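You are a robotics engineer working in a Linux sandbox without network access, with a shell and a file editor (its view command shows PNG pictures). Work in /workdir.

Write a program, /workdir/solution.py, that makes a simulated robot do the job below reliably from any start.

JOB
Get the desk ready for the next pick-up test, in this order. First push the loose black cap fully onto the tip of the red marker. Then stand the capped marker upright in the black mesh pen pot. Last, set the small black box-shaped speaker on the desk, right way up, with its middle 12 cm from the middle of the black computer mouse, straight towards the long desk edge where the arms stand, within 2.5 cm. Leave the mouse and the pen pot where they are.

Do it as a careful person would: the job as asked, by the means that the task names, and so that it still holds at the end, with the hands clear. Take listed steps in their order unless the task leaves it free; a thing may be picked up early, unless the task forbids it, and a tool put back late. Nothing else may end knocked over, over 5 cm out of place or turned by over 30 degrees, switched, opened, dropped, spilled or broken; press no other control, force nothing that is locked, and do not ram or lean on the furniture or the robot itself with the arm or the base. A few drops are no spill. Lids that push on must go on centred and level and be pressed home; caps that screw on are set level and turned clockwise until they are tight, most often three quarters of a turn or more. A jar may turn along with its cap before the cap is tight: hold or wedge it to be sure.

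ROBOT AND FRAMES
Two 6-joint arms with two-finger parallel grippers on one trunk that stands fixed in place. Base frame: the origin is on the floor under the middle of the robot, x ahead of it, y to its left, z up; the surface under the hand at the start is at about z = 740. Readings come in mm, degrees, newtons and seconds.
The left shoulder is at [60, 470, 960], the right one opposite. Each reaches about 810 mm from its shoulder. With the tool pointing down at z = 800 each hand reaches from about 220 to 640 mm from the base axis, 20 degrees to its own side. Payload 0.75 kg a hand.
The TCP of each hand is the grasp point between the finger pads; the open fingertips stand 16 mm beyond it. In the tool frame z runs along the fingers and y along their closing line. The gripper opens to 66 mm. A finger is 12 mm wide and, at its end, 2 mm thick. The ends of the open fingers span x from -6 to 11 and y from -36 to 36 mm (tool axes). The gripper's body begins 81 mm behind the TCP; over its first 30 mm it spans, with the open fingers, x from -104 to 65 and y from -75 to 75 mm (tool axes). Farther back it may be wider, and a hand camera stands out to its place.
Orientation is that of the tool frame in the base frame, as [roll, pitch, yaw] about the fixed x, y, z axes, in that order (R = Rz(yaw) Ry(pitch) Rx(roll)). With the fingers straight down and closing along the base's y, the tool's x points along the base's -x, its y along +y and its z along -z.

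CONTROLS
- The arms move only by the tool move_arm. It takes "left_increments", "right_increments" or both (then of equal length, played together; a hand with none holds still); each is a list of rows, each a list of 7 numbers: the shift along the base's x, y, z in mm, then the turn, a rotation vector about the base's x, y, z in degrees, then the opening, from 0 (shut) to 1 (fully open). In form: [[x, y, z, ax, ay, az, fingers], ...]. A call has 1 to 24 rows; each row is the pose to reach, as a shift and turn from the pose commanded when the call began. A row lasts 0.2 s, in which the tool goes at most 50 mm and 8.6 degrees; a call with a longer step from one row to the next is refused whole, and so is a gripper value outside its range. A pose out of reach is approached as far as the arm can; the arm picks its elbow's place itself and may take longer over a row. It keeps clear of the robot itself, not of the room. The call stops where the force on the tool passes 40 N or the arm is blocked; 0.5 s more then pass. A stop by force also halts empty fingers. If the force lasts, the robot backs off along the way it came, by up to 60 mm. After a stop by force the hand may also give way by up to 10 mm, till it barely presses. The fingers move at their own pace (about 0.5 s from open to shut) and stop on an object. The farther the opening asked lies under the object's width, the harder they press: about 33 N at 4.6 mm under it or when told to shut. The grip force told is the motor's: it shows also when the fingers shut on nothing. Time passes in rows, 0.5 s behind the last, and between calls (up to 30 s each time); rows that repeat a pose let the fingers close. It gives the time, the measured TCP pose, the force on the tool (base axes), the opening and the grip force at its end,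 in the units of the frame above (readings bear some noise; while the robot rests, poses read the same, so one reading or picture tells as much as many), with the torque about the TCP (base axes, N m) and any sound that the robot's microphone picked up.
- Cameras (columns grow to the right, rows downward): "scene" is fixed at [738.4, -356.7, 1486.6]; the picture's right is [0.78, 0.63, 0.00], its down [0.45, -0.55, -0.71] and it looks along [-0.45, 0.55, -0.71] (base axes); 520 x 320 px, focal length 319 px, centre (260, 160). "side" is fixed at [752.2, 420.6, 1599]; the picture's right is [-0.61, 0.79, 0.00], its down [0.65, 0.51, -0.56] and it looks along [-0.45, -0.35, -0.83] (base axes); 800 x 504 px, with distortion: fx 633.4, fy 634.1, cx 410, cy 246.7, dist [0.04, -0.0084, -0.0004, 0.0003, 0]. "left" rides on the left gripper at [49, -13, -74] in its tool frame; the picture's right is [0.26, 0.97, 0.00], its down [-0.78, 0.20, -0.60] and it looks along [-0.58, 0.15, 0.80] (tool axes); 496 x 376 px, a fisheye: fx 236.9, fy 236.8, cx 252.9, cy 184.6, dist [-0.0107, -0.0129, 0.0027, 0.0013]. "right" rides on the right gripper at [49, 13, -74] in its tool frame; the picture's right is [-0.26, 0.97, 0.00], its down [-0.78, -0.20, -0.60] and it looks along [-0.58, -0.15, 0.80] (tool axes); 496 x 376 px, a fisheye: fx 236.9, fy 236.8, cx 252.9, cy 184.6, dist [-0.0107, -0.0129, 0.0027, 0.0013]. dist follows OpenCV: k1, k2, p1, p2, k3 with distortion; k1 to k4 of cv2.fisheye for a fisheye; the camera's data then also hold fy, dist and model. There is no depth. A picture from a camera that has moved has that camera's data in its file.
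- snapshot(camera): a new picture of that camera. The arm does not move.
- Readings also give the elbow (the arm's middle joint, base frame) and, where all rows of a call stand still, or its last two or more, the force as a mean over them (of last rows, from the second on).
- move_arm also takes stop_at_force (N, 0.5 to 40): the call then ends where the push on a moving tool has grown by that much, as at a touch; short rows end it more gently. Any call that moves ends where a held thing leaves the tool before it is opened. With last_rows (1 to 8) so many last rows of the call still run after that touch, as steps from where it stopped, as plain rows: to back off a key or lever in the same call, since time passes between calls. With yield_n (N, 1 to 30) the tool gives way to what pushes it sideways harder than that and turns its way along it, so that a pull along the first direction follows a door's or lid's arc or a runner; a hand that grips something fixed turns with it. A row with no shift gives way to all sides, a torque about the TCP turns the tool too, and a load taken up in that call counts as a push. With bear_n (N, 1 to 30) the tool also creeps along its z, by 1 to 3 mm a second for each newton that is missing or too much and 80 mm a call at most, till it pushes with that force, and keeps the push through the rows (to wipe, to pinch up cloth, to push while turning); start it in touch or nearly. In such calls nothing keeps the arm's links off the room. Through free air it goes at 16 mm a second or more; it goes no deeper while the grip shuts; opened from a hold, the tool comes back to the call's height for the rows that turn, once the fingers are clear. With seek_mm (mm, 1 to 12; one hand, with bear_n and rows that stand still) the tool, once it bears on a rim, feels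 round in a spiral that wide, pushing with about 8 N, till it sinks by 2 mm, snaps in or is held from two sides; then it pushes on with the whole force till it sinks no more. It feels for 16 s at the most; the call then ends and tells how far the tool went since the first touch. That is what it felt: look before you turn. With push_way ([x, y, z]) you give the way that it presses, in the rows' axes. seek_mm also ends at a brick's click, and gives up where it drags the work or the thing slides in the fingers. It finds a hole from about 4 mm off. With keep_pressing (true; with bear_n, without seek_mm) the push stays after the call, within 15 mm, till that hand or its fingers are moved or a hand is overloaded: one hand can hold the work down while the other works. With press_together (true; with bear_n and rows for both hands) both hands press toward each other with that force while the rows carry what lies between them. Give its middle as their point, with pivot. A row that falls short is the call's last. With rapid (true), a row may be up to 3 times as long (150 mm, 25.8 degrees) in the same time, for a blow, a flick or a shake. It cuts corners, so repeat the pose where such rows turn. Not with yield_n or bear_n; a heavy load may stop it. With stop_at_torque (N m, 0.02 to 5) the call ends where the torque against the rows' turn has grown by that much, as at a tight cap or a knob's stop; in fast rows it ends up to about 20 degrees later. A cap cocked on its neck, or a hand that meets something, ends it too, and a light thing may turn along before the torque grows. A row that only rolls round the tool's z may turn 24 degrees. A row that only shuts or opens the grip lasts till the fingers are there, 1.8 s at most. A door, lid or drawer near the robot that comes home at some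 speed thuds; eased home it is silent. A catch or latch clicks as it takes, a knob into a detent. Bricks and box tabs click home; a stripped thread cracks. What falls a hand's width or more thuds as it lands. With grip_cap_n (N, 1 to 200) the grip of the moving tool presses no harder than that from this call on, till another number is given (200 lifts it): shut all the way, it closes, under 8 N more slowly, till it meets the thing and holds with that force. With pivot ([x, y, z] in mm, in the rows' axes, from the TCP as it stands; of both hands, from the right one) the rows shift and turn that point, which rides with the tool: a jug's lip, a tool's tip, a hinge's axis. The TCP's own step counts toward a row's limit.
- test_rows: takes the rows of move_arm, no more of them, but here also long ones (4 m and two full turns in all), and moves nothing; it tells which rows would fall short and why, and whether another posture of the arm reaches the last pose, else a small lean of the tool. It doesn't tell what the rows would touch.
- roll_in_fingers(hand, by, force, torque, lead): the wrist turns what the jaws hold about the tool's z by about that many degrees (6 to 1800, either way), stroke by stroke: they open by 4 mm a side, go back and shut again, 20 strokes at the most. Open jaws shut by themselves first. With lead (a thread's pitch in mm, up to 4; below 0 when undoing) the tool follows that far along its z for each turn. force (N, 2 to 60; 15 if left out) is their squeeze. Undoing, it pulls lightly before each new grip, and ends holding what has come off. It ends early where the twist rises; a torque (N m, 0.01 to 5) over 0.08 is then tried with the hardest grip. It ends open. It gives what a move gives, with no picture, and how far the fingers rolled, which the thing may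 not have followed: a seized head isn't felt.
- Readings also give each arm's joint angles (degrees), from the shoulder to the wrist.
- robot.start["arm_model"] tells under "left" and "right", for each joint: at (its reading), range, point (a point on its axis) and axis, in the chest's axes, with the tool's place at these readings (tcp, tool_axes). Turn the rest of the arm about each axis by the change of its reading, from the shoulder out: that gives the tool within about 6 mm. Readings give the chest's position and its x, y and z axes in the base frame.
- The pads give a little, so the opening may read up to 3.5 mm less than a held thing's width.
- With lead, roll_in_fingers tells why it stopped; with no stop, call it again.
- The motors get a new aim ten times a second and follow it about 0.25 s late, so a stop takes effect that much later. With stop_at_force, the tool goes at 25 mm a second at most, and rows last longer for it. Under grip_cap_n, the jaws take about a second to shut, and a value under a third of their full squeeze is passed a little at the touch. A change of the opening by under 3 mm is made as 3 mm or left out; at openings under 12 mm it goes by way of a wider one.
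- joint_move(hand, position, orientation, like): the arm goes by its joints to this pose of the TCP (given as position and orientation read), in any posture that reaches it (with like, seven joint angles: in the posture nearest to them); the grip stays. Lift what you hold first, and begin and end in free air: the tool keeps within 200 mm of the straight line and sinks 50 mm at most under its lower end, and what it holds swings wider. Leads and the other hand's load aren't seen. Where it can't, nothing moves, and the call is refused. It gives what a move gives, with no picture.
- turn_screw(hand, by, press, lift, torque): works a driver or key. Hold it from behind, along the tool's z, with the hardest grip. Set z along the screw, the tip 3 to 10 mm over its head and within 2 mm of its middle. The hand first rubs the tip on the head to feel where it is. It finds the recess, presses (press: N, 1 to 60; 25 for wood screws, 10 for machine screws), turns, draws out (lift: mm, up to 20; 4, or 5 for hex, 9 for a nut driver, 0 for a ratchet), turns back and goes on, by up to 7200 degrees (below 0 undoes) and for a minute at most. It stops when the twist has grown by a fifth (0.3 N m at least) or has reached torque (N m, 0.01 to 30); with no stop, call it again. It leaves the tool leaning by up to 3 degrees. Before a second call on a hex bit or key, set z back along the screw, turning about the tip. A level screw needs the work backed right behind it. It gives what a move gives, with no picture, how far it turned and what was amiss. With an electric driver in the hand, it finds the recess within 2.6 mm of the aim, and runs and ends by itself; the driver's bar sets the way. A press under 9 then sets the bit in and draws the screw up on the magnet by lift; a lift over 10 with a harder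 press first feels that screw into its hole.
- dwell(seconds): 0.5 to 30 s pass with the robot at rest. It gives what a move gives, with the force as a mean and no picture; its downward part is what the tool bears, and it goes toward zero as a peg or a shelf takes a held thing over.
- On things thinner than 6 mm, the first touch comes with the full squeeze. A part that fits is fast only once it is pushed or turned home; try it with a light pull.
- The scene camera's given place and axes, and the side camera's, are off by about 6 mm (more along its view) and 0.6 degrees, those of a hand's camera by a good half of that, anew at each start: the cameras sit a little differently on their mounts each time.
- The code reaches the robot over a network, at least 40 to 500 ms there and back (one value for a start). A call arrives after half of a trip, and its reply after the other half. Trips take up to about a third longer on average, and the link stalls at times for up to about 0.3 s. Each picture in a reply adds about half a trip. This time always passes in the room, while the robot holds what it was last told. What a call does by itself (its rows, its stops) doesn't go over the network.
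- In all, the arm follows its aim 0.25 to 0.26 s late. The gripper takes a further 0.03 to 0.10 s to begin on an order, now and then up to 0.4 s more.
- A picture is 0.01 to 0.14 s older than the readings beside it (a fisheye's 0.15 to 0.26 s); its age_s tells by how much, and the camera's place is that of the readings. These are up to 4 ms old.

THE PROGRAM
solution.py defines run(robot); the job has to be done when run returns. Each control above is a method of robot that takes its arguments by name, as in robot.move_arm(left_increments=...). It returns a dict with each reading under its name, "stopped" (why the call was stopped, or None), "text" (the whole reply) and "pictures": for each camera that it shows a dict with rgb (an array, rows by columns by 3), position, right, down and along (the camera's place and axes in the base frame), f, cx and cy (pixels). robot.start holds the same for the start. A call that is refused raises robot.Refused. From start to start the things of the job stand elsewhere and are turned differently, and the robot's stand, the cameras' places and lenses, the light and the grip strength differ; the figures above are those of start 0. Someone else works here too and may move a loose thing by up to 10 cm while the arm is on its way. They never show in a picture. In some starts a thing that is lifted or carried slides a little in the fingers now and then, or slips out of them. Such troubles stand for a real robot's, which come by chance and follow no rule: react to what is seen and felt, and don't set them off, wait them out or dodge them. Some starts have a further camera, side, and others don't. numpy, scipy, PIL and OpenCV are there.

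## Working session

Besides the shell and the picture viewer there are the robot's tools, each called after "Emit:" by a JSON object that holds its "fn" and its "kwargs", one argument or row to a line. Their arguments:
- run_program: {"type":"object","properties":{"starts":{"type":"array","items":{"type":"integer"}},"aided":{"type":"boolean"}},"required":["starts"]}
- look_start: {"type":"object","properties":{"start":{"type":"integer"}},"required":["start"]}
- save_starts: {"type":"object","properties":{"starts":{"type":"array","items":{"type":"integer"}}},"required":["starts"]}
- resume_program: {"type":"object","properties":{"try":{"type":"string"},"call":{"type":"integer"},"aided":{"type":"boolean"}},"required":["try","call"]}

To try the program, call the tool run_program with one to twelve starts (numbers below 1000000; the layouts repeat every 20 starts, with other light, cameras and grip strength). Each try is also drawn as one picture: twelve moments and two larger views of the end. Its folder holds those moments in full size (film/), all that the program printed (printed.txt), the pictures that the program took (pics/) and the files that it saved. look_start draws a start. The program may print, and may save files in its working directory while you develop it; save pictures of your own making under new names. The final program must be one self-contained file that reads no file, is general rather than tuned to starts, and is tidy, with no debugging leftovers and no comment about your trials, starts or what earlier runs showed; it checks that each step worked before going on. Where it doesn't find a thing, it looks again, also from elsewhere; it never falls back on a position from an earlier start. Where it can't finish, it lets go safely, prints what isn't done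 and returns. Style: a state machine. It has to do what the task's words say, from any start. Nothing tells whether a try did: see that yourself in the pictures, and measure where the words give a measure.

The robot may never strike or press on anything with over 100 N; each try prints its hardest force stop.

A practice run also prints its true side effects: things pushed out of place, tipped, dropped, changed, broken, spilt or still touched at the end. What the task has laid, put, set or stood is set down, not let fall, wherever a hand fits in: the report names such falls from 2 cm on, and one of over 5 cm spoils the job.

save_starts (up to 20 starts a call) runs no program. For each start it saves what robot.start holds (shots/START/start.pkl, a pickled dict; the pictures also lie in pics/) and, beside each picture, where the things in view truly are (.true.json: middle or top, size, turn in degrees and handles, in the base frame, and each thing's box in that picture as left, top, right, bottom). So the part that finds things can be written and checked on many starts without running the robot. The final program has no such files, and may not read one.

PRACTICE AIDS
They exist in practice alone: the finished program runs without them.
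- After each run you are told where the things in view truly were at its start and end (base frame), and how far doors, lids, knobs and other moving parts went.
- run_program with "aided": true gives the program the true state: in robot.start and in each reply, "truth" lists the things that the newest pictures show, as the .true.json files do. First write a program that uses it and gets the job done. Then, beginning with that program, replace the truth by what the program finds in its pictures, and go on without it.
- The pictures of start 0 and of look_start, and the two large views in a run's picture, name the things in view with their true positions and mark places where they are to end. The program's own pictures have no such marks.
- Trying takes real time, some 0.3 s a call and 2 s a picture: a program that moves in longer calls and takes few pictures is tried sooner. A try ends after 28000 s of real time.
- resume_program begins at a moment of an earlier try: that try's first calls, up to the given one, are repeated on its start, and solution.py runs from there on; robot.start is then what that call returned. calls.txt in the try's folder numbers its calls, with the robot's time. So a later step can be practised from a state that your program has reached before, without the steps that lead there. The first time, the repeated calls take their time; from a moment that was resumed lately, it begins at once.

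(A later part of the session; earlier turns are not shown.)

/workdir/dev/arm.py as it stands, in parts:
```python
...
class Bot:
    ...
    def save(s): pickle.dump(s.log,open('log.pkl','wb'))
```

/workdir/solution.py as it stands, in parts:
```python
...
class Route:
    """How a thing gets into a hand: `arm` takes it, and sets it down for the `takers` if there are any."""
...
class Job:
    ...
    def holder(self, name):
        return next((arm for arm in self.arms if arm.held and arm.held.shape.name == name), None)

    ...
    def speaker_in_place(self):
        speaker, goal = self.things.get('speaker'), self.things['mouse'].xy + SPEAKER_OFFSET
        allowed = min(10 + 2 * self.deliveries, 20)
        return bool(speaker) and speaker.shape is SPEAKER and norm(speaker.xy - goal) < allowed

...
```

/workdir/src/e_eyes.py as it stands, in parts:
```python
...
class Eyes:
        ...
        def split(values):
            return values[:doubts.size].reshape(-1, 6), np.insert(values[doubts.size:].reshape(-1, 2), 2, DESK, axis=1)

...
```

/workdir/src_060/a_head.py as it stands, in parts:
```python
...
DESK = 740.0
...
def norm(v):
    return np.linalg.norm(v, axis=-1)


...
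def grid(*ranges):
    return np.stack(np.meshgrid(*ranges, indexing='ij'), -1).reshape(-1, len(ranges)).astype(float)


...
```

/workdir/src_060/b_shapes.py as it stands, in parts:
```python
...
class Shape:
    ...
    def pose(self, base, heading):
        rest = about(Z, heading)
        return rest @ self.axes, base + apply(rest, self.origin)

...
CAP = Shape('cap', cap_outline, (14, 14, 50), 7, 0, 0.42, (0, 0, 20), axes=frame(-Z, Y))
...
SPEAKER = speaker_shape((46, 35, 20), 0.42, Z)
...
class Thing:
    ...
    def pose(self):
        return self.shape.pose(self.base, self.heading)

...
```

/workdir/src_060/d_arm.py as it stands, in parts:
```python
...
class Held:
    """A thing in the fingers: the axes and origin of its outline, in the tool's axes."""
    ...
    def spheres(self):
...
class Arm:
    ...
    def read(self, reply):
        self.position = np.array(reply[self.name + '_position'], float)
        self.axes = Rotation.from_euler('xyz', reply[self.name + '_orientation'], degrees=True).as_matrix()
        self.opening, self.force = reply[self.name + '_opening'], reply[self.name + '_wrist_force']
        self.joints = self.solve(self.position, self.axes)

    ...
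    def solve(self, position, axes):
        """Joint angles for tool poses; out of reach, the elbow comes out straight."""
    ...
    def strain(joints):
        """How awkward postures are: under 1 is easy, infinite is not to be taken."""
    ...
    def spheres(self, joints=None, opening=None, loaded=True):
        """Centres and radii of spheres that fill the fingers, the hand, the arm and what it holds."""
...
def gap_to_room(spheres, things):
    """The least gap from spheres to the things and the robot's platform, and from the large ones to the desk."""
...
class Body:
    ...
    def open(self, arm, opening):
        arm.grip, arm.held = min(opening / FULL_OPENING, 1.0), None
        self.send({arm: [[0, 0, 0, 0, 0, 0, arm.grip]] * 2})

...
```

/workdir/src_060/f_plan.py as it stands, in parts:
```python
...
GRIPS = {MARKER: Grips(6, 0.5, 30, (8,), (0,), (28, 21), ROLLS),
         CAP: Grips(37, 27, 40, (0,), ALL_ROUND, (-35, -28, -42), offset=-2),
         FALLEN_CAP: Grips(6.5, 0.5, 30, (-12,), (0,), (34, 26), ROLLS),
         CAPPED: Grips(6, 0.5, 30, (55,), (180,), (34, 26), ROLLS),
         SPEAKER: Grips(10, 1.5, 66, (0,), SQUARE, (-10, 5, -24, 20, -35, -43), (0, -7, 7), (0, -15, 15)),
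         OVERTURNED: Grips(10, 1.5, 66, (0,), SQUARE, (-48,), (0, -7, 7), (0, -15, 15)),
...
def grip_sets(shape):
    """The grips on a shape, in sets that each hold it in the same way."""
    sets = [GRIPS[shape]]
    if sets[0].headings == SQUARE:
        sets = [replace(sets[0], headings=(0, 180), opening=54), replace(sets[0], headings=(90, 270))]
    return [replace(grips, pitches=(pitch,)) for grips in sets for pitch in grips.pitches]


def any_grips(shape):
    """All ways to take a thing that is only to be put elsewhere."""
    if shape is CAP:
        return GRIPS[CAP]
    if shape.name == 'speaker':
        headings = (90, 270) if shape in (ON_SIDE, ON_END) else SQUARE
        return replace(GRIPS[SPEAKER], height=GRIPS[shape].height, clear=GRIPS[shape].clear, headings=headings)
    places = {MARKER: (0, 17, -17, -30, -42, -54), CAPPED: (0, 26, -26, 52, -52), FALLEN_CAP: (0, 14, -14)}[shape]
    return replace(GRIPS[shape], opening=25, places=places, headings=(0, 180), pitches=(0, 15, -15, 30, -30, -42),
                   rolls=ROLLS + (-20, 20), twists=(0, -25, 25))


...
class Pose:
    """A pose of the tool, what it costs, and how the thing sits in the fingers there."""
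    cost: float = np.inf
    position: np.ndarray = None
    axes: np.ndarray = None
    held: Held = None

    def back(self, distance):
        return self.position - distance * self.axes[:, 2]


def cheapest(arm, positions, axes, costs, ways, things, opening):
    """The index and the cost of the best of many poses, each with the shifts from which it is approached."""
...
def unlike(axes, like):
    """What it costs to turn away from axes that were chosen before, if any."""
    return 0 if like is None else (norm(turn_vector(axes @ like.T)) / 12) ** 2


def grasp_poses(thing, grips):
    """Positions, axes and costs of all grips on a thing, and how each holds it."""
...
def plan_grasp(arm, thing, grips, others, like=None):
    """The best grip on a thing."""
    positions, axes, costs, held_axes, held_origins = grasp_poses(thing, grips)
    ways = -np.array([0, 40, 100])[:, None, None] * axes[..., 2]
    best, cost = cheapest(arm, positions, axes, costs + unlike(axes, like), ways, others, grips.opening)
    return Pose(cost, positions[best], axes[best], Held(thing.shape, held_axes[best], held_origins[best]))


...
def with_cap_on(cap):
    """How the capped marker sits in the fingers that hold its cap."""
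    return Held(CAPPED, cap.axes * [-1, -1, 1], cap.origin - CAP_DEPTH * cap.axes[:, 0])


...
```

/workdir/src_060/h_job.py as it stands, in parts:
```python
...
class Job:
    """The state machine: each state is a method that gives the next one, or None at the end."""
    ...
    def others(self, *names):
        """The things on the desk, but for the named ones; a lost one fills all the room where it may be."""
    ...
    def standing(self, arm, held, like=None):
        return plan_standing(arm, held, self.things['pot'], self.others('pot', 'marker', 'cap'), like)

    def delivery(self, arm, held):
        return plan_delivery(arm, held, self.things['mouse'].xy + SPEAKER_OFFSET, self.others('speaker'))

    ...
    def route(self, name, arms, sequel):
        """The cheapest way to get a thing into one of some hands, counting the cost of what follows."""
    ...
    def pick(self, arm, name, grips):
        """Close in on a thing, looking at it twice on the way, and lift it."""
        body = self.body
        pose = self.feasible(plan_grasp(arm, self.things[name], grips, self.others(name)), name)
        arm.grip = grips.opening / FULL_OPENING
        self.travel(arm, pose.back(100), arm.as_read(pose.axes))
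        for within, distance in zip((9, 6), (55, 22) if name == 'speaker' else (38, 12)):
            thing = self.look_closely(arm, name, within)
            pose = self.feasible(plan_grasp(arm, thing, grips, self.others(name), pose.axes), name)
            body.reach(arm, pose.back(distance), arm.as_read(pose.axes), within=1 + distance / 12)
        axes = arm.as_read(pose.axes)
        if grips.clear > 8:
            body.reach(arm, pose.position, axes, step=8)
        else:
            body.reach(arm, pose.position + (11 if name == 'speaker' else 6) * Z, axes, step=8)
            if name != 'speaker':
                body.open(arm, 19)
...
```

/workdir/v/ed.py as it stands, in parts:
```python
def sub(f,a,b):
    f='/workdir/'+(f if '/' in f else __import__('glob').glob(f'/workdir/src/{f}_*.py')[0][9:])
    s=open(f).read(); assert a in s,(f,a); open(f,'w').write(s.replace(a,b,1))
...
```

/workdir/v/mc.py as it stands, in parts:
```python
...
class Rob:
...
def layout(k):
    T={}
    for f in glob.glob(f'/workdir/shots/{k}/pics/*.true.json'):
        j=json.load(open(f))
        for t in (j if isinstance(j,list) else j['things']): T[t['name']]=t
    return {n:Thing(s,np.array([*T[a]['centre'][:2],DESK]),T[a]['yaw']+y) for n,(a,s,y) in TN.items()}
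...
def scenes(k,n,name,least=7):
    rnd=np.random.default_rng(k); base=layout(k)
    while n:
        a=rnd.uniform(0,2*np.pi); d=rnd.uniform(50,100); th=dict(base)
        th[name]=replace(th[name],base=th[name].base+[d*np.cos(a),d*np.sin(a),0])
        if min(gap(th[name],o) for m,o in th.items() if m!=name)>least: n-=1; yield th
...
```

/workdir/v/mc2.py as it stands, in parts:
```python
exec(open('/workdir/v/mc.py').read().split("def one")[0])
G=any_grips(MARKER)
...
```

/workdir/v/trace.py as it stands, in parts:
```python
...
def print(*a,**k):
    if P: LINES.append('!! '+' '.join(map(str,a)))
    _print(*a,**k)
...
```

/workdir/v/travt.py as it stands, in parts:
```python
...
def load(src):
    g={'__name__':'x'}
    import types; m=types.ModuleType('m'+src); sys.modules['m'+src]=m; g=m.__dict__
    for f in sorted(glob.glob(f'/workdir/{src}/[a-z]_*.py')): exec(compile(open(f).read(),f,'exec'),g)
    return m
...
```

```bash
cd /workdir && sed -n 275,305p src/d_arm.py; grep -n "FULL_POT" -B2 -A4 src/b_shapes.py; grep -n "def distance" -A16 src/b_shapes.py; grep -n "class Shape" -A30 src/b_shapes.py; grep -n "def red_in" -A22 src/e_eyes.py
cat > v/t421.py <<'E'
exec(open('/workdir/v/mc.py').read().split("def one")[0])
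np.set_printoptions(precision=1,suppress=True,linewidth=200)
J=Job(Rob(1)); th=layout(1); th['pot']=replace(th['pot'],base=np.array([482,139,DESK])); del th['marker'],th['cap']
J.things=th; print({k:(v.xy,v.heading) for k,v in th.items()})
for stood in (False,True):
    J.stood=stood
    for a in J.arms:
        p=plan_grasp(a,th['speaker'],any_grips(SPEAKER),J.others('speaker')); print(stood,a.name,p.cost,a.solve(p.position,p.axes))
    pos,ax,c,_,_=grasp_poses(th['speaker'],any_grips(SPEAKER)); a=J.arms[0]
    ways=-np.array([0,40,100])[:,None,None]*ax[...,2]; q=a.solve(pos+ways,ax); st=a.strain(q); g=gap_to_room(a.spheres(q,66,False),J.others('speaker'))
    G=grid(*[getattr(any_grips(SPEAKER),n) for n in 'places headings pitches rolls twists'.split()])
    ok=np.isfinite(st.max(0)); print(ok.sum())
    for i in np.argsort(-np.where(ok,g.min(0),-1e3))[:8]: print(G[i],st[:,i],g[:,i],q[0,i])
E
python3 v/t421.py
```

```text
                self.trails[arm.held.shape.name] = np.linspace(before, arm.position, 5)[:, :2]
            arm.command = (ends or {}).get(arm, arm.command)
            if arm in rows and reply['stopped']:
                arm.restart()
            elif any(key.startswith(f'{arm.name} hand out of reach') for key in reply):
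                arm.command = arm.joints + arm.sag + arm.slack      # the robot has cut the command short
            if arm.held and arm.opening < 0.45 * arm.held.shape.size[1]:
                trouble = f'the {arm.held.shape.name} has slipped out of the {arm.name} hand'
                arm.held = None
        if trouble:
            raise Trouble(trouble)

    def command(self, targets):
        """Send joint commands, one list for each arm and all equally long, in rows short enough."""
        tables = {arm: np.vstack([arm.command, joints]) for arm, joints in targets.items()}
        cuts = 1
        for arm, table in tables.items():
            _, _, positions, axes = arm.links(table)
            cuts = np.maximum(cuts, np.ceil(np.maximum(norm(np.diff(positions, axis=0)) / 44,
                                                       norm(turn_vector(axes[1:] @ inverse(axes[:-1]))) / 7.8)))
        tables = {arm: np.vstack([np.linspace(a, b, int(cut) + 1)[1:] for a, b, cut in zip(table, table[1:], cuts)])
                  for arm, table in tables.items()}
        for first in range(0, int(cuts.sum()), 24):
            rows, ends = {}, {}
            for arm, table in tables.items():
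                _, _, positions, axes = arm.links(np.vstack([arm.command, table[first:first + 24]]))
                rows[arm] = np.insert(np.hstack([positions[1:] - positions[0], turn_vector(axes[1:] @ axes[0].T)]),
                                      6, arm.grip, axis=1)
                ends[arm] = table[first:first + 24][-1]
            self.send(rows, ends)

153-ON_END = speaker_shape((35, 20, 46), 0.5)
154-POT = Shape('pot', pot_outline, (80, 80, POT_HEIGHT), 40, 0, 0.27, (0, 0, 3))
155:FULL_POT = replace(POT, size=(90, 90, 142), rounding=45)
156-
157-
158-@dataclass(eq=False)
159-class Thing:
178:    def distance(self, points):
179-        """From points to the rounded box that holds the thing."""
180-        size, rounding, dome = np.array(self.shape.size), self.shape.rounding, self.shape.dome
181-        local = (points - np.append(self.xy, DESK)) @ about(Z, self.heading)
182-        beside = norm(np.maximum(abs(local[..., :2]) - size[:2] / 2 + rounding, 0)) - rounding + dome
183-        above = local[..., 2] - size[2] + dome
184-        within = np.minimum(np.maximum(beside, above), 0)
185-        return np.hypot(np.maximum(beside, 0), np.maximum(above, 0)) + within - dome
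186-
187-
116:class Shape:
117-    """A thing in one way of resting on the desk."""
118-    name: str
119-    outline: object
120-    size: tuple                 # length along its heading, width, height
121-    rounding: float             # of its corners, seen from above
122-    period: float               # it looks the same after this turn; 0 if it is round
123-    least: float                # score that a sighting needs
124-    probe: tuple                # a point on it that has the colour below
125-    colour: int = BLACK
126-    origin: tuple = (0, 0, 0)   # of its outline, from the desk under its middle
127-    axes: np.ndarray = field(default_factory=lambda: np.eye(3))
128-    dome: float = 0             # rounding of its upper edges
129-    front: np.ndarray = None    # the way that the speaker's cone or the cap's red end faces
130-
131-    def pose(self, base, heading):
132-        rest = about(Z, heading)
133-        return rest @ self.axes, base + apply(rest, self.origin)
134-
135-    def widened(self, margin):
136-        return replace(self, size=np.add(self.size, (2 * margin, 2 * margin, 0)), rounding=self.rounding + margin)
137-
138-
139-def speaker_shape(size, least, front=None):
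140-    corners = grid([-0.5, 0.5], [-0.5, 0.5], [0, 1]) * np.subtract(size, 1)
141-    return Shape('speaker', lambda eye: hull_outline(corners, eye, 48), size, 2, 180, least, corners[-1] - 4,
142-                 front=front)
143-
144-
145-MARKER = Shape('marker', marker_outline, (126, 12, 12), 6, 360, 0.38, (20, 0, 6), RED, (63, 0, 6))
146-CAPPED = Shape('marker', capped_outline, (138, 13, 13), 6, 360, 0.38, (-45, 0, 6), RED, (57, 0, 6))
158:    def red_in(self, pot):
159-        """Whether the last survey's pictures show red within the pot."""
160-        inside = pot.base + np.vstack([disc_z(0, POT_RADIUS), disc_z(POT_HEIGHT, POT_RADIUS)])
161-        areas = []
162-        for view in self.views.values():
163-            pixels = view.project(view.unskew(np.eye(3), inside, view.skew)[1])
164-            mask = cv2.fillConvexPoly(np.zeros_like(view.open), cv2.convexHull(pixels.round().astype(np.int32)), 1)
165-            areas.append((mask * view.maps[RED]).sum() * (norm(pot.base - view.eye) / view.focal[0]) ** 2)
166-        return max(areas) > 60
167-
168-    def in_fingers(self, arm, held, guesses):
169-        """Score and values of a thing's fit between the fingers, for each guess of its drop and their doubt."""
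170-        sight = Sight(self.view(arm.name, loaded=False), held.shape.outline, lambda v: arm.carried(*held.moved(v)))
171-        priors = [(np.array([0, 0, -drop, 0, 0]), np.diag(doubt ** 2)) for drop, doubt in guesses]
172-        fits = [fit([sight], *prior, search([sight], *prior), (2.5, 2, 1.5, 1))[0] for prior in priors]
173-        return [(sight.score(values), values) for values in fits]
174-
175-    def check_hold(self, arm):
176-        """See how a held thing sits in the fingers, where it may have slid a little since it was taken."""
177-        taken, wide = arm.held.as_taken or arm.held, Held.DOUBT * [2, 1.5, 3, 4, 2]
178-        best = 0.22 if taken.shape.name == 'speaker' else 0.36
179-        for score, values in self.in_fingers(arm, taken, [(0, Held.DOUBT), (0, wide)]):
180-            score -= 0.015 * dot(values / wide, values / wide)
{'mouse': (array([505., -84.]), 1.0), 'speaker': (array([646., 113.]), 170.0), 'pot': (array([482., 139.]), 167.0)}
False left inf [-32.4  79.1  11.3   3.9  80.4 -22.8]
False right inf [46.8 79.  11.3 -8.4 84.2 57.3]
12
[  0.   0. -35.   7. -15.] [2.  1.  0.8] [17.2  1.2 25.5] [-30.6  62.1  52.2  -5.   30.3  -4.3]
[  0.   0. -35.   0. -15.] [2.2 0.9 0.7] [11.4 -5.  21.5] [-32.7  62.9  50.8   8.3  31.8 -13.4]
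[  0.   0. -35.   0.   0.] [2.9 1.  0.3] [ 1.9 -7.7 21.5] [-35.6  65.4  45.5  23.1  39.1 -39.8]
[  0.   0. -35.   7.   0.] [2.1 0.9 0.7] [ 2.9 -8.9 21.3] [-33.7  62.7  50.8  15.   32.5 -36.1]
[  0.   0. -35.  -7. -15.] [2.3 0.9 0.5] [  6.3 -10.1  21.3] [-34.8  63.6  49.   19.9  35.  -20.6]
[  0.   0. -35.   7.  15.] [3.3 1.1 0.2] [  4.8 -10.9  21.3] [-36.6  66.3  43.5  27.1  42.2 -59.5]
[  0.   0. -43.   0.  15.] [3.2 1.  0.2] [  2.1 -15.9  -0.7] [-39.6  68.   44.   44.   43.7 -70.7]
[  0.   0. -43.  -7. -15.] [1.8 1.6 1.7] [  0.1 -20.9  -0.7] [-34.9  60.2  60.   34.7  21.2 -35.4]
True left inf [-32.4  79.1  11.3   3.9  80.4 -22.8]
True right inf [46.8 79.  11.3 -8.4 84.2 57.3]
12
[  0.   0. -35.   7. -15.] [2.  1.  0.8] [  7.4  -3.8 -15.6] [-30.6  62.1  52.2  -5.   30.3  -4.3]
[  0.   0. -35.   0. -15.] [2.2 0.9 0.7] [ -4.3 -10.  -22.5] [-32.7  62.9  50.8   8.3  31.8 -13.4]
[  0.   0. -35.   7.  15.] [3.3 1.1 0.2] [-11.8 -21.8 -22.7] [-36.6  66.3  43.5  27.1  42.2 -59.5]
[  0.   0. -35.  -7. -15.] [2.3 0.9 0.5] [-11.3 -19.3 -22.7] [-34.8  63.6  49.   19.9  35.  -20.6]
[  0.   0. -35.   7.   0.] [2.1 0.9 0.7] [ -8.5 -23.3 -22.7] [-33.7  62.7  50.8  15.   32.5 -36.1]
[  0.   0. -35.   0.   0.] [2.9 1.  0.3] [-12.  -26.  -22.5] [-35.6  65.4  45.5  23.1  39.1 -39.8]
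[  0.   0. -43.   0.  15.] [3.2 1.  0.2] [-25.9 -25.2 -37.2] [-39.6  68.   44.   44.   43.7 -70.7]
[  0.   0. -43.  -7.   0.] [1.9 0.6 0.4] [-34.6 -38.4 -41.3] [-38.3  64.1  51.7  44.4  35.1 -56.2]
```

```bash
cd /workdir && nproc && cat > v/mc2.py <<'E'
# mc2.py N thing: shift a thing; can the speaker be taken and delivered with the marker in the pot; can the marker be stood
exec(open('/workdir/v/mc.py').read().split("def one")[0])
def one(k):
    J=Job(Rob(k)); out=[]
    for th in scenes(k,N,NAME):
        th=dict(th); m=th.pop('marker'); c=th.pop('cap'); J.things=th; J.stood=True
        r=J.route('speaker',J.arms,lambda a,h:J.delivery(a,h).cost)
        d=min(J.delivery(a,plan_grasp(a,th['speaker'],g,[]).held).cost for a in J.arms for g in grip_sets(SPEAKER))
        J.stood=False
        s=min(J.standing(a,with_cap_on(plan_grasp(a,c,g,[]).held)).cost for a in J.arms for g in grip_sets(CAP))
        out.append((k,*th[NAME].xy,r.cost,d,s))
    return out
if __name__=='__main__':
    N,NAME=int(sys.argv[1]),sys.argv[2]
    with Pool(os.cpu_count()) as p: o=np.array(sum(p.map(one,range(20)),[]))
    np.save(f'/tmp/mc2_{NAME}.npy',o); np.set_printoptions(precision=1,suppress=True,linewidth=200)
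    for i,n in enumerate(['route','delivery','stand']): print(NAME,n,'inf',np.isinf(o[:,3+i]).mean().round(3),'>40',(o[:,3+i]>40).mean().round(3),'>20',(o[:,3+i]>20).mean().round(3))
    print(o[(o[:,3:]>40).any(1)][:40])
E
for t in pot speaker mouse; do timeout 190 python3 v/mc2.py 12 $t; done; grep -h "moved meanwhile\|not where it was" runs/0[4-6]*/printed.txt | sort | uniq -c | sort -rn | head -20
```

```text
2
pot route inf 0.033 >40 0.038 >20 0.042
pot delivery inf 0.0 >40 0.0 >20 0.0
pot stand inf 0.0 >40 0.0 >20 0.0
[[  1.  497.1 155.7   inf   0.    0. ]
 [  1.  483.7 131.3   inf   0.    0.1]
 [  1.  455.2 139.4  41.5   0.    0. ]
 [  1.  520.7  58.4   inf   0.    0.6]
 [  1.  489.4 162.4   inf   0.    0. ]
 [ 13.  538.1 225.4   inf   0.5   0. ]
 [ 13.  535.9 127.    inf   0.5   0.2]
 [ 13.  514.5 215.6   inf   0.5   0. ]
 [ 13.  528.3 170.    inf   0.5   0.1]]
speaker route inf 0.146 >40 0.146 >20 0.15
speaker delivery inf 0.0 >40 0.0 >20 0.0
speaker stand inf 0.0 >40 0.0 >20 0.0
[[  1.  679.   50.8   inf   0.    0. ]
 [  1.  647.7  36.1   inf   0.    0. ]
 [  1.  646.1  49.    inf   0.    0. ]
 [  3.  698.1 130.7   inf   0.    0.1]
 [  3.  670.   24.    inf   0.    0.1]
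 [  3.  704.5 139.    inf   0.    0.1]
 [  3.  637.5   1.5   inf   0.    0.1]
 [  3.  743.7  99.9   inf   0.    0.1]
 [  5.  643.2  24.    inf   0.1   0. ]
 [  5.  673.3  31.1   inf   0.1   0. ]
 [  5.  616.7 -35.5   inf   0.1   0. ]
 [  9.  661.5 -65.8   inf   0.    0. ]
 [  9.  658.7 -78.3   inf   0.    0. ]
 [  9.  669.  -76.6   inf   0.    0. ]
 [  9.  638.7   1.1   inf   0.    0. ]
 [ 10.  629.1 -11.5   inf   0.    0. ]
 [ 13.  735.3  60.3   inf   0.5   0. ]
 [ 13.  697.6  71.5   inf   0.5   0. ]
 [ 13.  760.1 175.4   inf   0.5   0. ]
 [ 13.  757.9  77.    inf   0.5   0. ]
 [ 13.  736.5 165.6   inf   0.5   0. ]
 [ 13.  703.1  65.8   inf   0.5   0. ]
 [ 13.  703.3  61.1   inf   0.5   0. ]
 [ 13.  750.3 120.    inf   0.5   0. ]
 [ 15.  400.4  98.1   inf   0.    0. ]
 [ 17.  672.7  26.    inf   0.    0.1]
 [ 17.  635.7  23.4   inf   0.    0.1]
 [ 17.  726.4 124.2   inf   0.    0.1]
 [ 17.  665.6  28.9   inf   0.    0.1]
 [ 17.  698.9  76.6   inf   0.    0.1]
 [ 18.  708.8  65.2   inf   0.    0.1]
 [ 18.  710.9  28.1   inf   0.    0.1]
 [ 18.  680.6  63.6   inf   0.    0.1]
 [ 18.  625.7  -3.4   inf   0.    0.1]
 [ 18.  643.6  31.    inf   0.    0.1]]
mouse route inf 0.029 >40 0.029 >20 0.042
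mouse delivery inf 0.029 >40 0.029 >20 0.033
mouse stand inf 0.0 >40 0.0 >20 0.0
[[  4.  747.8  14.5   inf   inf   0. ]
 [  4.  737.4  -1.6   inf   inf   0. ]
 [  4.  771.6  22.3   inf   inf   0. ]
 [ 13.  751.1  -2.6   inf   inf   0. ]
 [ 16.  735.    1.6   inf   inf   0.1]
 [ 16.  765.7 -11.2   inf   inf   0.1]
 [ 16.  774.9 -61.5   inf   inf   0.1]]
     45 fetch_parts: moved meanwhile: marker
     27 fetch_speaker: the speaker is not where it was
      7 fetch_parts: the marker is not where it was
      6 survey: moved meanwhile: speaker
      6 survey: moved meanwhile: marker
      5 fetch_parts: moved meanwhile: pot
      3 fetch_parts: the cap is not where it was
      2 survey: moved meanwhile: cap
      2 place_speaker: moved meanwhile: pot
      1 place_speaker: moved meanwhile: mouse
      1 give_up: moved meanwhile: cap
      1 fetch_parts: moved meanwhile: mouse, pot, cap
      1 fetch_parts: moved meanwhile: cap
```

```bash
cd /workdir && ls runs/058_start* | head -20; for d in $(grep -l "fetch_speaker: the speaker is not where it was\|moved meanwhile: speaker" runs/*/printed.txt | xargs -n1 dirname); do f=$(ls $d/*.txt $d/*.log 2>/dev/null | grep -v "printed\|calls" | head -1); echo -n "$d: "; [ -n "$f" ] && (grep -o "spe \[[^]]*\]" $f | uniq | head -4 | tr '\n' ' '); echo; done; python3 - <<'E'
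import pickle
s=pickle.load(open('/workdir/shots/1/start.pkl','rb')); m=s['arm_model']['left']
print(m['range'])
import numpy as np
p=np.array(m['point']); print(np.linalg.norm(p[3]-p[1]),np.linalg.norm(p[5]-p[3]),np.linalg.norm(np.array(m['tcp'])-p[5]),p[1])
E
```

```text
runs/058_start298:
calls.txt
film
film.png
log.pkl
pics
printed.txt
solution.py
trace.txt

runs/058_start302:
calls.txt
film
film.png
log.pkl
pics
printed.txt
solution.py
trace.txt

runs/011_start3: 
runs/012_start3: 
runs/018_start5: spe [581.   0.] spe [578.   4.] spe [576.   5.] 
runs/018_start8: spe [601. 150.] spe [608. 152.] spe [608. 153.] spe [ 360. -166.] 
runs/031_start115: 
runs/035_start41: spe [650. 109.] spe [644. 101.] spe [642. 102.] spe [297. 190.] 
runs/035_start46: spe [493. 209.] spe [495. 212.] spe [497. 214.] spe [ 660. -415.] 
runs/041_start63: spe [648.  92.] 
runs/045_start93: spe [674. 128.] spe [676. 130.] spe [677. 128.] 
runs/050_start121: 
runs/052_start135: spe [450. 126.] spe [465. 120.] spe [469. 123.] spe [ 373. -103.] 
runs/053_start135: spe [450. 126.] spe [463. 121.] spe [467. 123.] spe [ 386. -107.] 
runs/054_start221: 
runs/055_start232: 
runs/064_start415: 
[[-175.0, 175.0], [-104.0, 70.0], [0.0, 0.0], [2.0, 178.0], [-175.0, 175.0], [-105.0, 126.0], [-175.0, 175.0]]
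305.8508296539344 300.0130163842896 199.8128624488424 [ 60. 470.   0.]
```

```bash
cd /workdir && for d in $(ls -d runs/*); do n=$(grep -c "speaker is not where it was\|meanwhile: speaker" $d/printed.txt 2>/dev/null); [ "${n:-0}" -gt 0 ] && { echo "== $d $n"; [ -f $d/trace.txt ] && grep -n "speaker is not where it was\|meanwhile: speaker" -A6 $d/trace.txt | grep "close spe" | head -1 | cut -c1-100; }; done; echo; for d in $(grep -l "meanwhile: .*pot\|meanwhile: .*mouse" runs/*/printed.txt | xargs -n1 dirname); do echo $d; done
```

```text
== runs/011_start3 3
== runs/012_start3 1
== runs/018_start5 1
== runs/018_start8 1
== runs/022_start6 1
== runs/031_start115 1
== runs/032_start24 1
== runs/035_start41 1
== runs/035_start46 2
== runs/041_start63 14
== runs/045_start93 5
== runs/050_start121 9
== runs/052_start135 1
== runs/053_start135 1
== runs/054_start221 1
== runs/055_start232 1
== runs/064_start415 1

runs/030_start15
runs/035_start41
runs/042_start73
runs/042_start74
runs/049_start118
runs/053_start202
runs/058_start321
runs/059_start341
runs/059_start378
runs/064_start421
```

```bash
cd /workdir && grep -n "\.back(\|plan_grasp(" src/*.py | cut -c1-170; cat v/ed.py; python3 - <<'E'
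exec(open('/workdir/v/ed.py').read())
sub('f','''    held: Held = None

    def back(self, distance):
        return self.position - distance * self.axes[:, 2]
''','''    held: Held = None
    from_above: bool = False    # the hand comes straight down to it, not along its fingers

    def back(self, distance):
        return self.position + distance * (Z if self.from_above else -self.axes[:, 2])
''')
sub('f','''    """The best grip on a thing."""
    positions, axes, costs, held_axes, held_origins = grasp_poses(thing, grips)
    ways = -np.array([0, 40, 100])[:, None, None] * axes[..., 2]
    best, cost = cheapest(arm, positions, axes, costs + unlike(axes, like), ways, others, grips.opening)
    return Pose(cost, positions[best], axes[best], Held(thing.shape, held_axes[best], held_origins[best]))
''','''    """The best grip on a thing, like an earlier one if any; a hand with no room behind it comes from above."""
    positions, axes, costs, held_axes, held_origins = grasp_poses(thing, grips)
    costs, poses = costs + unlike(axes, like and like.axes), []
    for from_above in [like.from_above] if like else [False, True]:
        ways = np.array([0, 40, 100])[:, None, None] * (Z if from_above else -axes[..., 2])
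        best, cost = cheapest(arm, positions, axes, costs + 8 * from_above, ways, others, grips.opening)
        held = Held(thing.shape, held_axes[best], held_origins[best])
        poses.append(Pose(cost, positions[best], axes[best], held, from_above))
        if cost < 10:
            break
    return min(poses, key=lambda pose: pose.cost)
''')
sub('h','self.others(name), pose.axes), name)','self.others(name), pose), name)')
E
python3 v/t421.py | grep -v "^\["; timeout 300 python3 v/mc2.py 12 pot
```

```text
src/f_plan.py:102:def plan_grasp(arm, thing, grips, others, like=None):
src/f_plan.py:160:    taking = [min(plan_grasp(taker, Thing(shape, bases[k], headings[k]), grips, others).cost for taker in takers)
src/h_job.py:300:        now, later = [min(plan_grasp(arm, thing, any_grips(thing.shape), others).cost for arm in self.arms)
src/h_job.py:310:                pose = plan_grasp(arm, thing, grips, others)
src/h_job.py:316:            cost = plan_grasp(arm, thing, any_grips(thing.shape), others).cost + 6 * bool(arm.held)
src/h_job.py:342:        pose = self.feasible(plan_grasp(arm, self.things[name], grips, self.others(name)), name)
src/h_job.py:344:        self.travel(arm, pose.back(100), arm.as_read(pose.axes))
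src/h_job.py:347:            pose = self.feasible(plan_grasp(arm, thing, grips, self.others(name), pose.axes), name)
src/h_job.py:348:            body.reach(arm, pose.back(distance), arm.as_read(pose.axes), within=1 + distance / 12)
def sub(f,a,b):
    f='/workdir/'+(f if '/' in f else __import__('glob').glob(f'/workdir/src/{f}_*.py')[0][9:])
    s=open(f).read(); assert a in s,(f,a); open(f,'w').write(s.replace(a,b,1))
def between(f,a,z,b):
    f='/workdir/'+(f if '/' in f else __import__('glob').glob(f'/workdir/src/{f}_*.py')[0][9:])
    s=open(f).read(); i=s.index(a); j=s.index(z,i+len(a)) if z else len(s); open(f,'w').write(s[:i]+b+s[j:])
{'mouse': (array([505., -84.]), 1.0), 'speaker': (array([646., 113.]), 170.0), 'pot': (array([482., 139.]), 167.0)}
False left 15.347432360101859 [-30.6  62.1  52.2  -5.   30.3  -4.3]
False right inf [46.8 79.  11.3 -8.4 84.2 57.3]
12
True left 29.813566523684827 [-30.6  62.1  52.2  -5.   30.3  -4.3]
True right inf [46.8 79.  11.3 -8.4 84.2 57.3]
12
pot route inf 0.025 >40 0.029 >20 0.038
pot delivery inf 0.0 >40 0.0 >20 0.0
pot stand inf 0.0 >40 0.0 >20 0.0
[[  1.  497.1 155.7   inf   0.    0. ]
 [  1.  520.7  58.4   inf   0.    0.6]
 [  1.  489.4 162.4   inf   0.    0. ]
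 [ 13.  538.1 225.4   inf   0.5   0. ]
 [ 13.  535.9 127.    inf   0.5   0.2]
 [ 13.  514.5 215.6  55.9   0.5   0. ]
 [ 13.  528.3 170.    inf   0.5   0.1]]
```

```bash
cd /workdir && cat > v/t2.py <<'E'
exec(open('/workdir/v/mc.py').read().split("def one")[0])
np.set_printoptions(precision=1,suppress=True,linewidth=200)
cases=[(1,482,139),(1,497.1,155.7),(1,455,139),(1,520.7,58.4),(1,489.4,162.4),(13,538,225),(13,536,127),(13,514.5,215.6),(13,528,170)]
base=any_grips(SPEAKER)
V={'base':base,'p-30':replace(base,pitches=base.pitches+(-30,)),'flip':replace(base,pitches=base.pitches+(35,44)),'both':replace(base,pitches=base.pitches+(-30,35,44)),
'both+roll':replace(base,pitches=base.pitches+(-30,30,37,44),rolls=(0,-7,7,-14,14))}
for k,x,y in cases:
    J=Job(Rob(k)); th=layout(k); th['pot']=replace(th['pot'],base=np.array([x,y,DESK])); del th['marker'],th['cap']; J.things=th
    for stood in (True,False):
        J.stood=stood; row=[]
        for n,g in V.items():
            p=plan_grasp(J.arms[0],th['speaker'],g,J.others('speaker')); row.append(f'{n} {p.cost:.0f}{"^"*p.from_above} q5={J.arms[0].solve(p.position,p.axes)[5]:.0f}')
        print(k,x,y,stood,' | '.join(row))
E
python3 v/t2.py
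```

```text
1 482 139 True base 30^ q5=-4 | p-30 16^ q5=-4 | flip 30^ q5=-4 | both 16^ q5=-4 | both+roll 16^ q5=-4
1 482 139 False base 15^ q5=-4 | p-30 15^ q5=-4 | flip 15^ q5=-4 | both 15^ q5=-4 | both+roll 9 q5=3
1 497.1 155.7 True base inf q5=-23 | p-30 inf q5=-23 | flip inf q5=-23 | both inf q5=-23 | both+roll 44^ q5=3
1 497.1 155.7 False base inf q5=-23 | p-30 42^ q5=-4 | flip inf q5=-23 | both 42^ q5=-4 | both+roll 25^ q5=3
1 455 139 True base 14^ q5=-13 | p-30 8 q5=-4 | flip 14^ q5=-13 | both 8 q5=-4 | both+roll 8 q5=-4
1 455 139 False base 6 q5=-13 | p-30 5 q5=-30 | flip 6 q5=-13 | both 5 q5=-30 | both+roll 5 q5=-30
1 520.7 58.4 True base inf q5=-23 | p-30 inf q5=-23 | flip inf q5=-23 | both inf q5=-23 | both+roll 26 q5=3
1 520.7 58.4 False base inf q5=-23 | p-30 inf q5=-23 | flip inf q5=-23 | both inf q5=-23 | both+roll 10 q5=3
1 489.4 162.4 True base inf q5=-23 | p-30 31^ q5=-4 | flip inf q5=-23 | both 31^ q5=-4 | both+roll 20^ q5=3
1 489.4 162.4 False base 20^ q5=-60 | p-30 18^ q5=-4 | flip 20^ q5=-60 | both 18^ q5=-4 | both+roll 18^ q5=3
13 538 225 True base inf q5=-180 | p-30 inf q5=-180 | flip inf q5=-180 | both inf q5=-180 | both+roll 50^ q5=-13
13 538 225 False base 17^ q5=-44 | p-30 17^ q5=-44 | flip 17^ q5=-44 | both 17^ q5=-44 | both+roll 17^ q5=-44
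13 536 127 True base inf q5=-180 | p-30 inf q5=-180 | flip inf q5=-180 | both inf q5=-180 | both+roll inf q5=-180
13 536 127 False base inf q5=-180 | p-30 inf q5=-180 | flip inf q5=-180 | both inf q5=-180 | both+roll inf q5=-180
13 514.5 215.6 True base 48^ q5=7 | p-30 48^ q5=7 | flip 48^ q5=7 | both 48^ q5=7 | both+roll 28^ q5=13
13 514.5 215.6 False base 15^ q5=41 | p-30 15^ q5=41 | flip 15^ q5=41 | both 15^ q5=41 | both+roll 15^ q5=41
13 528 170 True base inf q5=-180 | p-30 inf q5=-180 | flip inf q5=-180 | both inf q5=-180 | both+roll inf q5=-180
13 528 170 False base inf q5=-180 | p-30 inf q5=-180 | flip inf q5=-180 | both inf q5=-180 | both+roll 46^ q5=13
```

```bash
cd /workdir && python3 - <<'E'
exec(open('/workdir/v/ed.py').read())
sub('f','''        return replace(GRIPS[SPEAKER], height=GRIPS[shape].height, clear=GRIPS[shape].clear, headings=headings)
''','''        return replace(GRIPS[SPEAKER], height=GRIPS[shape].height, clear=GRIPS[shape].clear, headings=headings,
                       pitches=GRIPS[SPEAKER].pitches + (-30,), rolls=(0, -7, 7, -14, 14))
''')
E
sed 's#/workdir/src/#/workdir/src_060/#' v/mc.py > v/mc_old.py
for t in marker pot; do echo == $t; timeout 140 python3 v/mc_old.py 8 $t | head -6; echo -- new;  timeout 140 python3 v/mc.py 8 $t; done
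```

```text
== marker
marker inf 0.0 >20 0.025 >10 0.038
marker w/o cap inf 0.0 >20 0.012 >10 0.025
marker w/o cap,speaker inf 0.0 >20 0.012 >10 0.025
cap inf 0.0 >20 0.0 >10 0.0
cap w/o marker inf 0.0 >20 0.0 >10 0.0
speaker inf 0.0 >20 0.0 >10 0.05
-- new
marker inf 0.0 >20 0.025 >10 0.038
marker w/o cap inf 0.0 >20 0.012 >10 0.025
marker w/o cap,speaker inf 0.0 >20 0.012 >10 0.025
cap inf 0.0 >20 0.0 >10 0.0
cap w/o marker inf 0.0 >20 0.0 >10 0.0
speaker inf 0.0 >20 0.0 >10 0.0
[]
== pot
marker inf 0.0 >20 0.0 >10 0.006
marker w/o cap inf 0.0 >20 0.0 >10 0.006
marker w/o cap,speaker inf 0.0 >20 0.0 >10 0.006
cap inf 0.0 >20 0.0 >10 0.0
cap w/o marker inf 0.0 >20 0.0 >10 0.0
speaker inf 0.025 >20 0.031 >10 0.088
-- new
marker inf 0.0 >20 0.0 >10 0.006
marker w/o cap inf 0.0 >20 0.0 >10 0.006
marker w/o cap,speaker inf 0.0 >20 0.0 >10 0.006
cap inf 0.0 >20 0.0 >10 0.0
cap w/o marker inf 0.0 >20 0.0 >10 0.0
speaker inf 0.006 >20 0.012 >10 0.031
[[ 13.  535.9 127.    0.3   0.3   0.3   2.9   2.4   inf]]
```

```bash
cd /workdir && python3 - <<'E'
exec(open('/workdir/v/ed.py').read())
sub('f','''    """The best grip on a thing, like an earlier one if any; a hand with no room behind it comes from above."""''','''    """The best grip on a thing, like an earlier one if any; with no room behind it, the speaker is taken from above."""''')
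sub('f',"        if cost < 10:\n","        if cost < 10 or thing.shape.name != 'speaker':\n")
E
cat mk.sh; sed -n 70,140p v/trace.py; ls v
```

```text
#!/bin/bash
# mk.sh [final]
cd /workdir; cat src/[a-z]_*.py > solution.py; [ "$1" = final ] || cat v/trace.py >> solution.py; python3 -c "import ast;ast.parse(open('solution.py').read())"
    class Refused(Exception): pass
    def __init__(s,name,upto=10**9):
        d=glob.glob(f'/workdir/runs/{name}*')[0]; s.files={c:sorted(glob.glob(f'{d}/pics/*_{c}.png'),key=lambda f:int(f.split('/')[-1].split('_')[0])) for c in('left','right','scene','side')}
        s.log=pickle.load(open(d+'/log.pkl','rb')); s.start=s.unpack(s.log[0][2]); s.i=0; s.upto=upto; s.rgb={}
    def unpack(s,r):
        r=dict(r)
        if r.get('pictures'): r['pictures']={k:{**p,'rgb':cv2.imread(s.files[k].pop(0))[...,::-1].copy()} for k,p in r['pictures'].items()}
        return r
    def next(s,n):
        s.i+=1
        if s.i>=len(s.log) or s.i>s.upto: raise End
        if s.log[s.i][0]!=n: print('DIVERGED at',s.i); raise End
        r=s.unpack(s.log[s.i][2])
        for k,p in (r.get('pictures') or {}).items(): s.rgb[k]=p['rgb']
        return r
    def move_arm(s,**k): return s.next('move_arm')
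    def snapshot(s,**k): return s.next('snapshot')
class Resumed:
    def __init__(s,robot,name,n): s.robot=robot; s.old=Replay(name); s.n=n; s.start=s.old.start; s.Refused=robot.Refused
    def call(s,n,k):
        global QUIET
        QUIET=s.old.i<s.n-1
        return s.old.next(n) if s.old.i<s.n else getattr(s.robot,n)(**k)
    def move_arm(s,**k): return s.call('move_arm',k)
    def snapshot(s,**k): return s.call('snapshot',k)
NOSIDE=True
RESUME=None; QUIET=False
def run(robot):
    global P,JOB
    if RESUME:
        key=lambda r:np.r_[r['left_position'],r['right_position']]
        robot=Resumed(robot,*(RESUME if isinstance(RESUME,tuple) else min(RESUME,key=lambda e:norm(key(Replay(e[0]).log[e[1]][2])-key(robot.start)))))
    P=Proxy(robot)
    try:
        JOB=Job(P); JOB.run(); print(len(P.log),'calls, picks',JOB.picks,'pecks',sum('stroke -19' in l for l in LINES))
    except Exception: print(traceback.format_exc()[-420:] if "done" not in traceback.format_exc()[-9:] else "done")
    finally:
        if type(robot).__name__!='Replay': pickle.dump(P.log,open('log.pkl','wb')); open('trace.txt','w').write('\n'.join(LINES)+'\n')
a.png
adj.py
b.png
b0.png
b18.png
c.png
cl.py
coll.py
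creep.py
creep2.py
crop.py
ed.py
ends.py
ends2.py
fine.py
holds.py
init20.py
init20n.py
jl.py
l121.py
lb.py
lean.py
lib.py
lint.py
mc.py
mc2.py
mc_old.py
mont.py
moved.py
moves.py
o0.png
o1.png
o1.py
o2.py
o5.png
o7.png
ov.py
peck.py
pl.py
q.py
raw.py
reach.py
replay.py
res.py
rim.py
rock.py
s161.py
slide.py
slip.py
sp.py
sp_crop.py
sp_pics.py
sp_shine.py
spread.py
stat1.py
stat2.py
stat3.py
stuck.py
t1.py
t2.py
t3.py
t4.py
t421.py
t5.py
t6.py
t7.py
th2.py
touch.py
tr.py
trace.py
travd.py
travt.py
truehand.py
w1.py
w2.py
way.py
x_loose.py
```

```bash
cd /workdir && cat > v/x_above.py <<'E'

NOSIDE=False
def _choose(self):
    if self.relay: return self.pass_on
    if self.holder('speaker'): return self.place_speaker
    if not self.speaker_in_place(): return self.fetch_speaker if self.things['speaker'].shape is SPEAKER else self.turn_speaker
Job.choose=_choose
_route=Job.route
def route(self,name,arms,sequel):
    if name in self.picks: return _route(self,name,arms,sequel)
    g=replace(any_grips(SPEAKER),pitches=(-30,-35,-43),rolls=(-14,14))
    c,arm=min([(plan_grasp(a,self.things[name],g,self.others(name)).cost,a) for a in self.arms],key=lambda p:p[0])
    return Route(c,name,arm,g,list(self.arms))
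Job.route=route
E
./mk.sh && cat v/x_above.py >> solution.py && sed -i "s/if like else \[False, True\]:/if like else [thing.shape.name == 'speaker']:/" solution.py && grep -n "if like else" solution.py
```

```text
1172:    for from_above in [like.from_above] if like else [thing.shape.name == 'speaker']:
```

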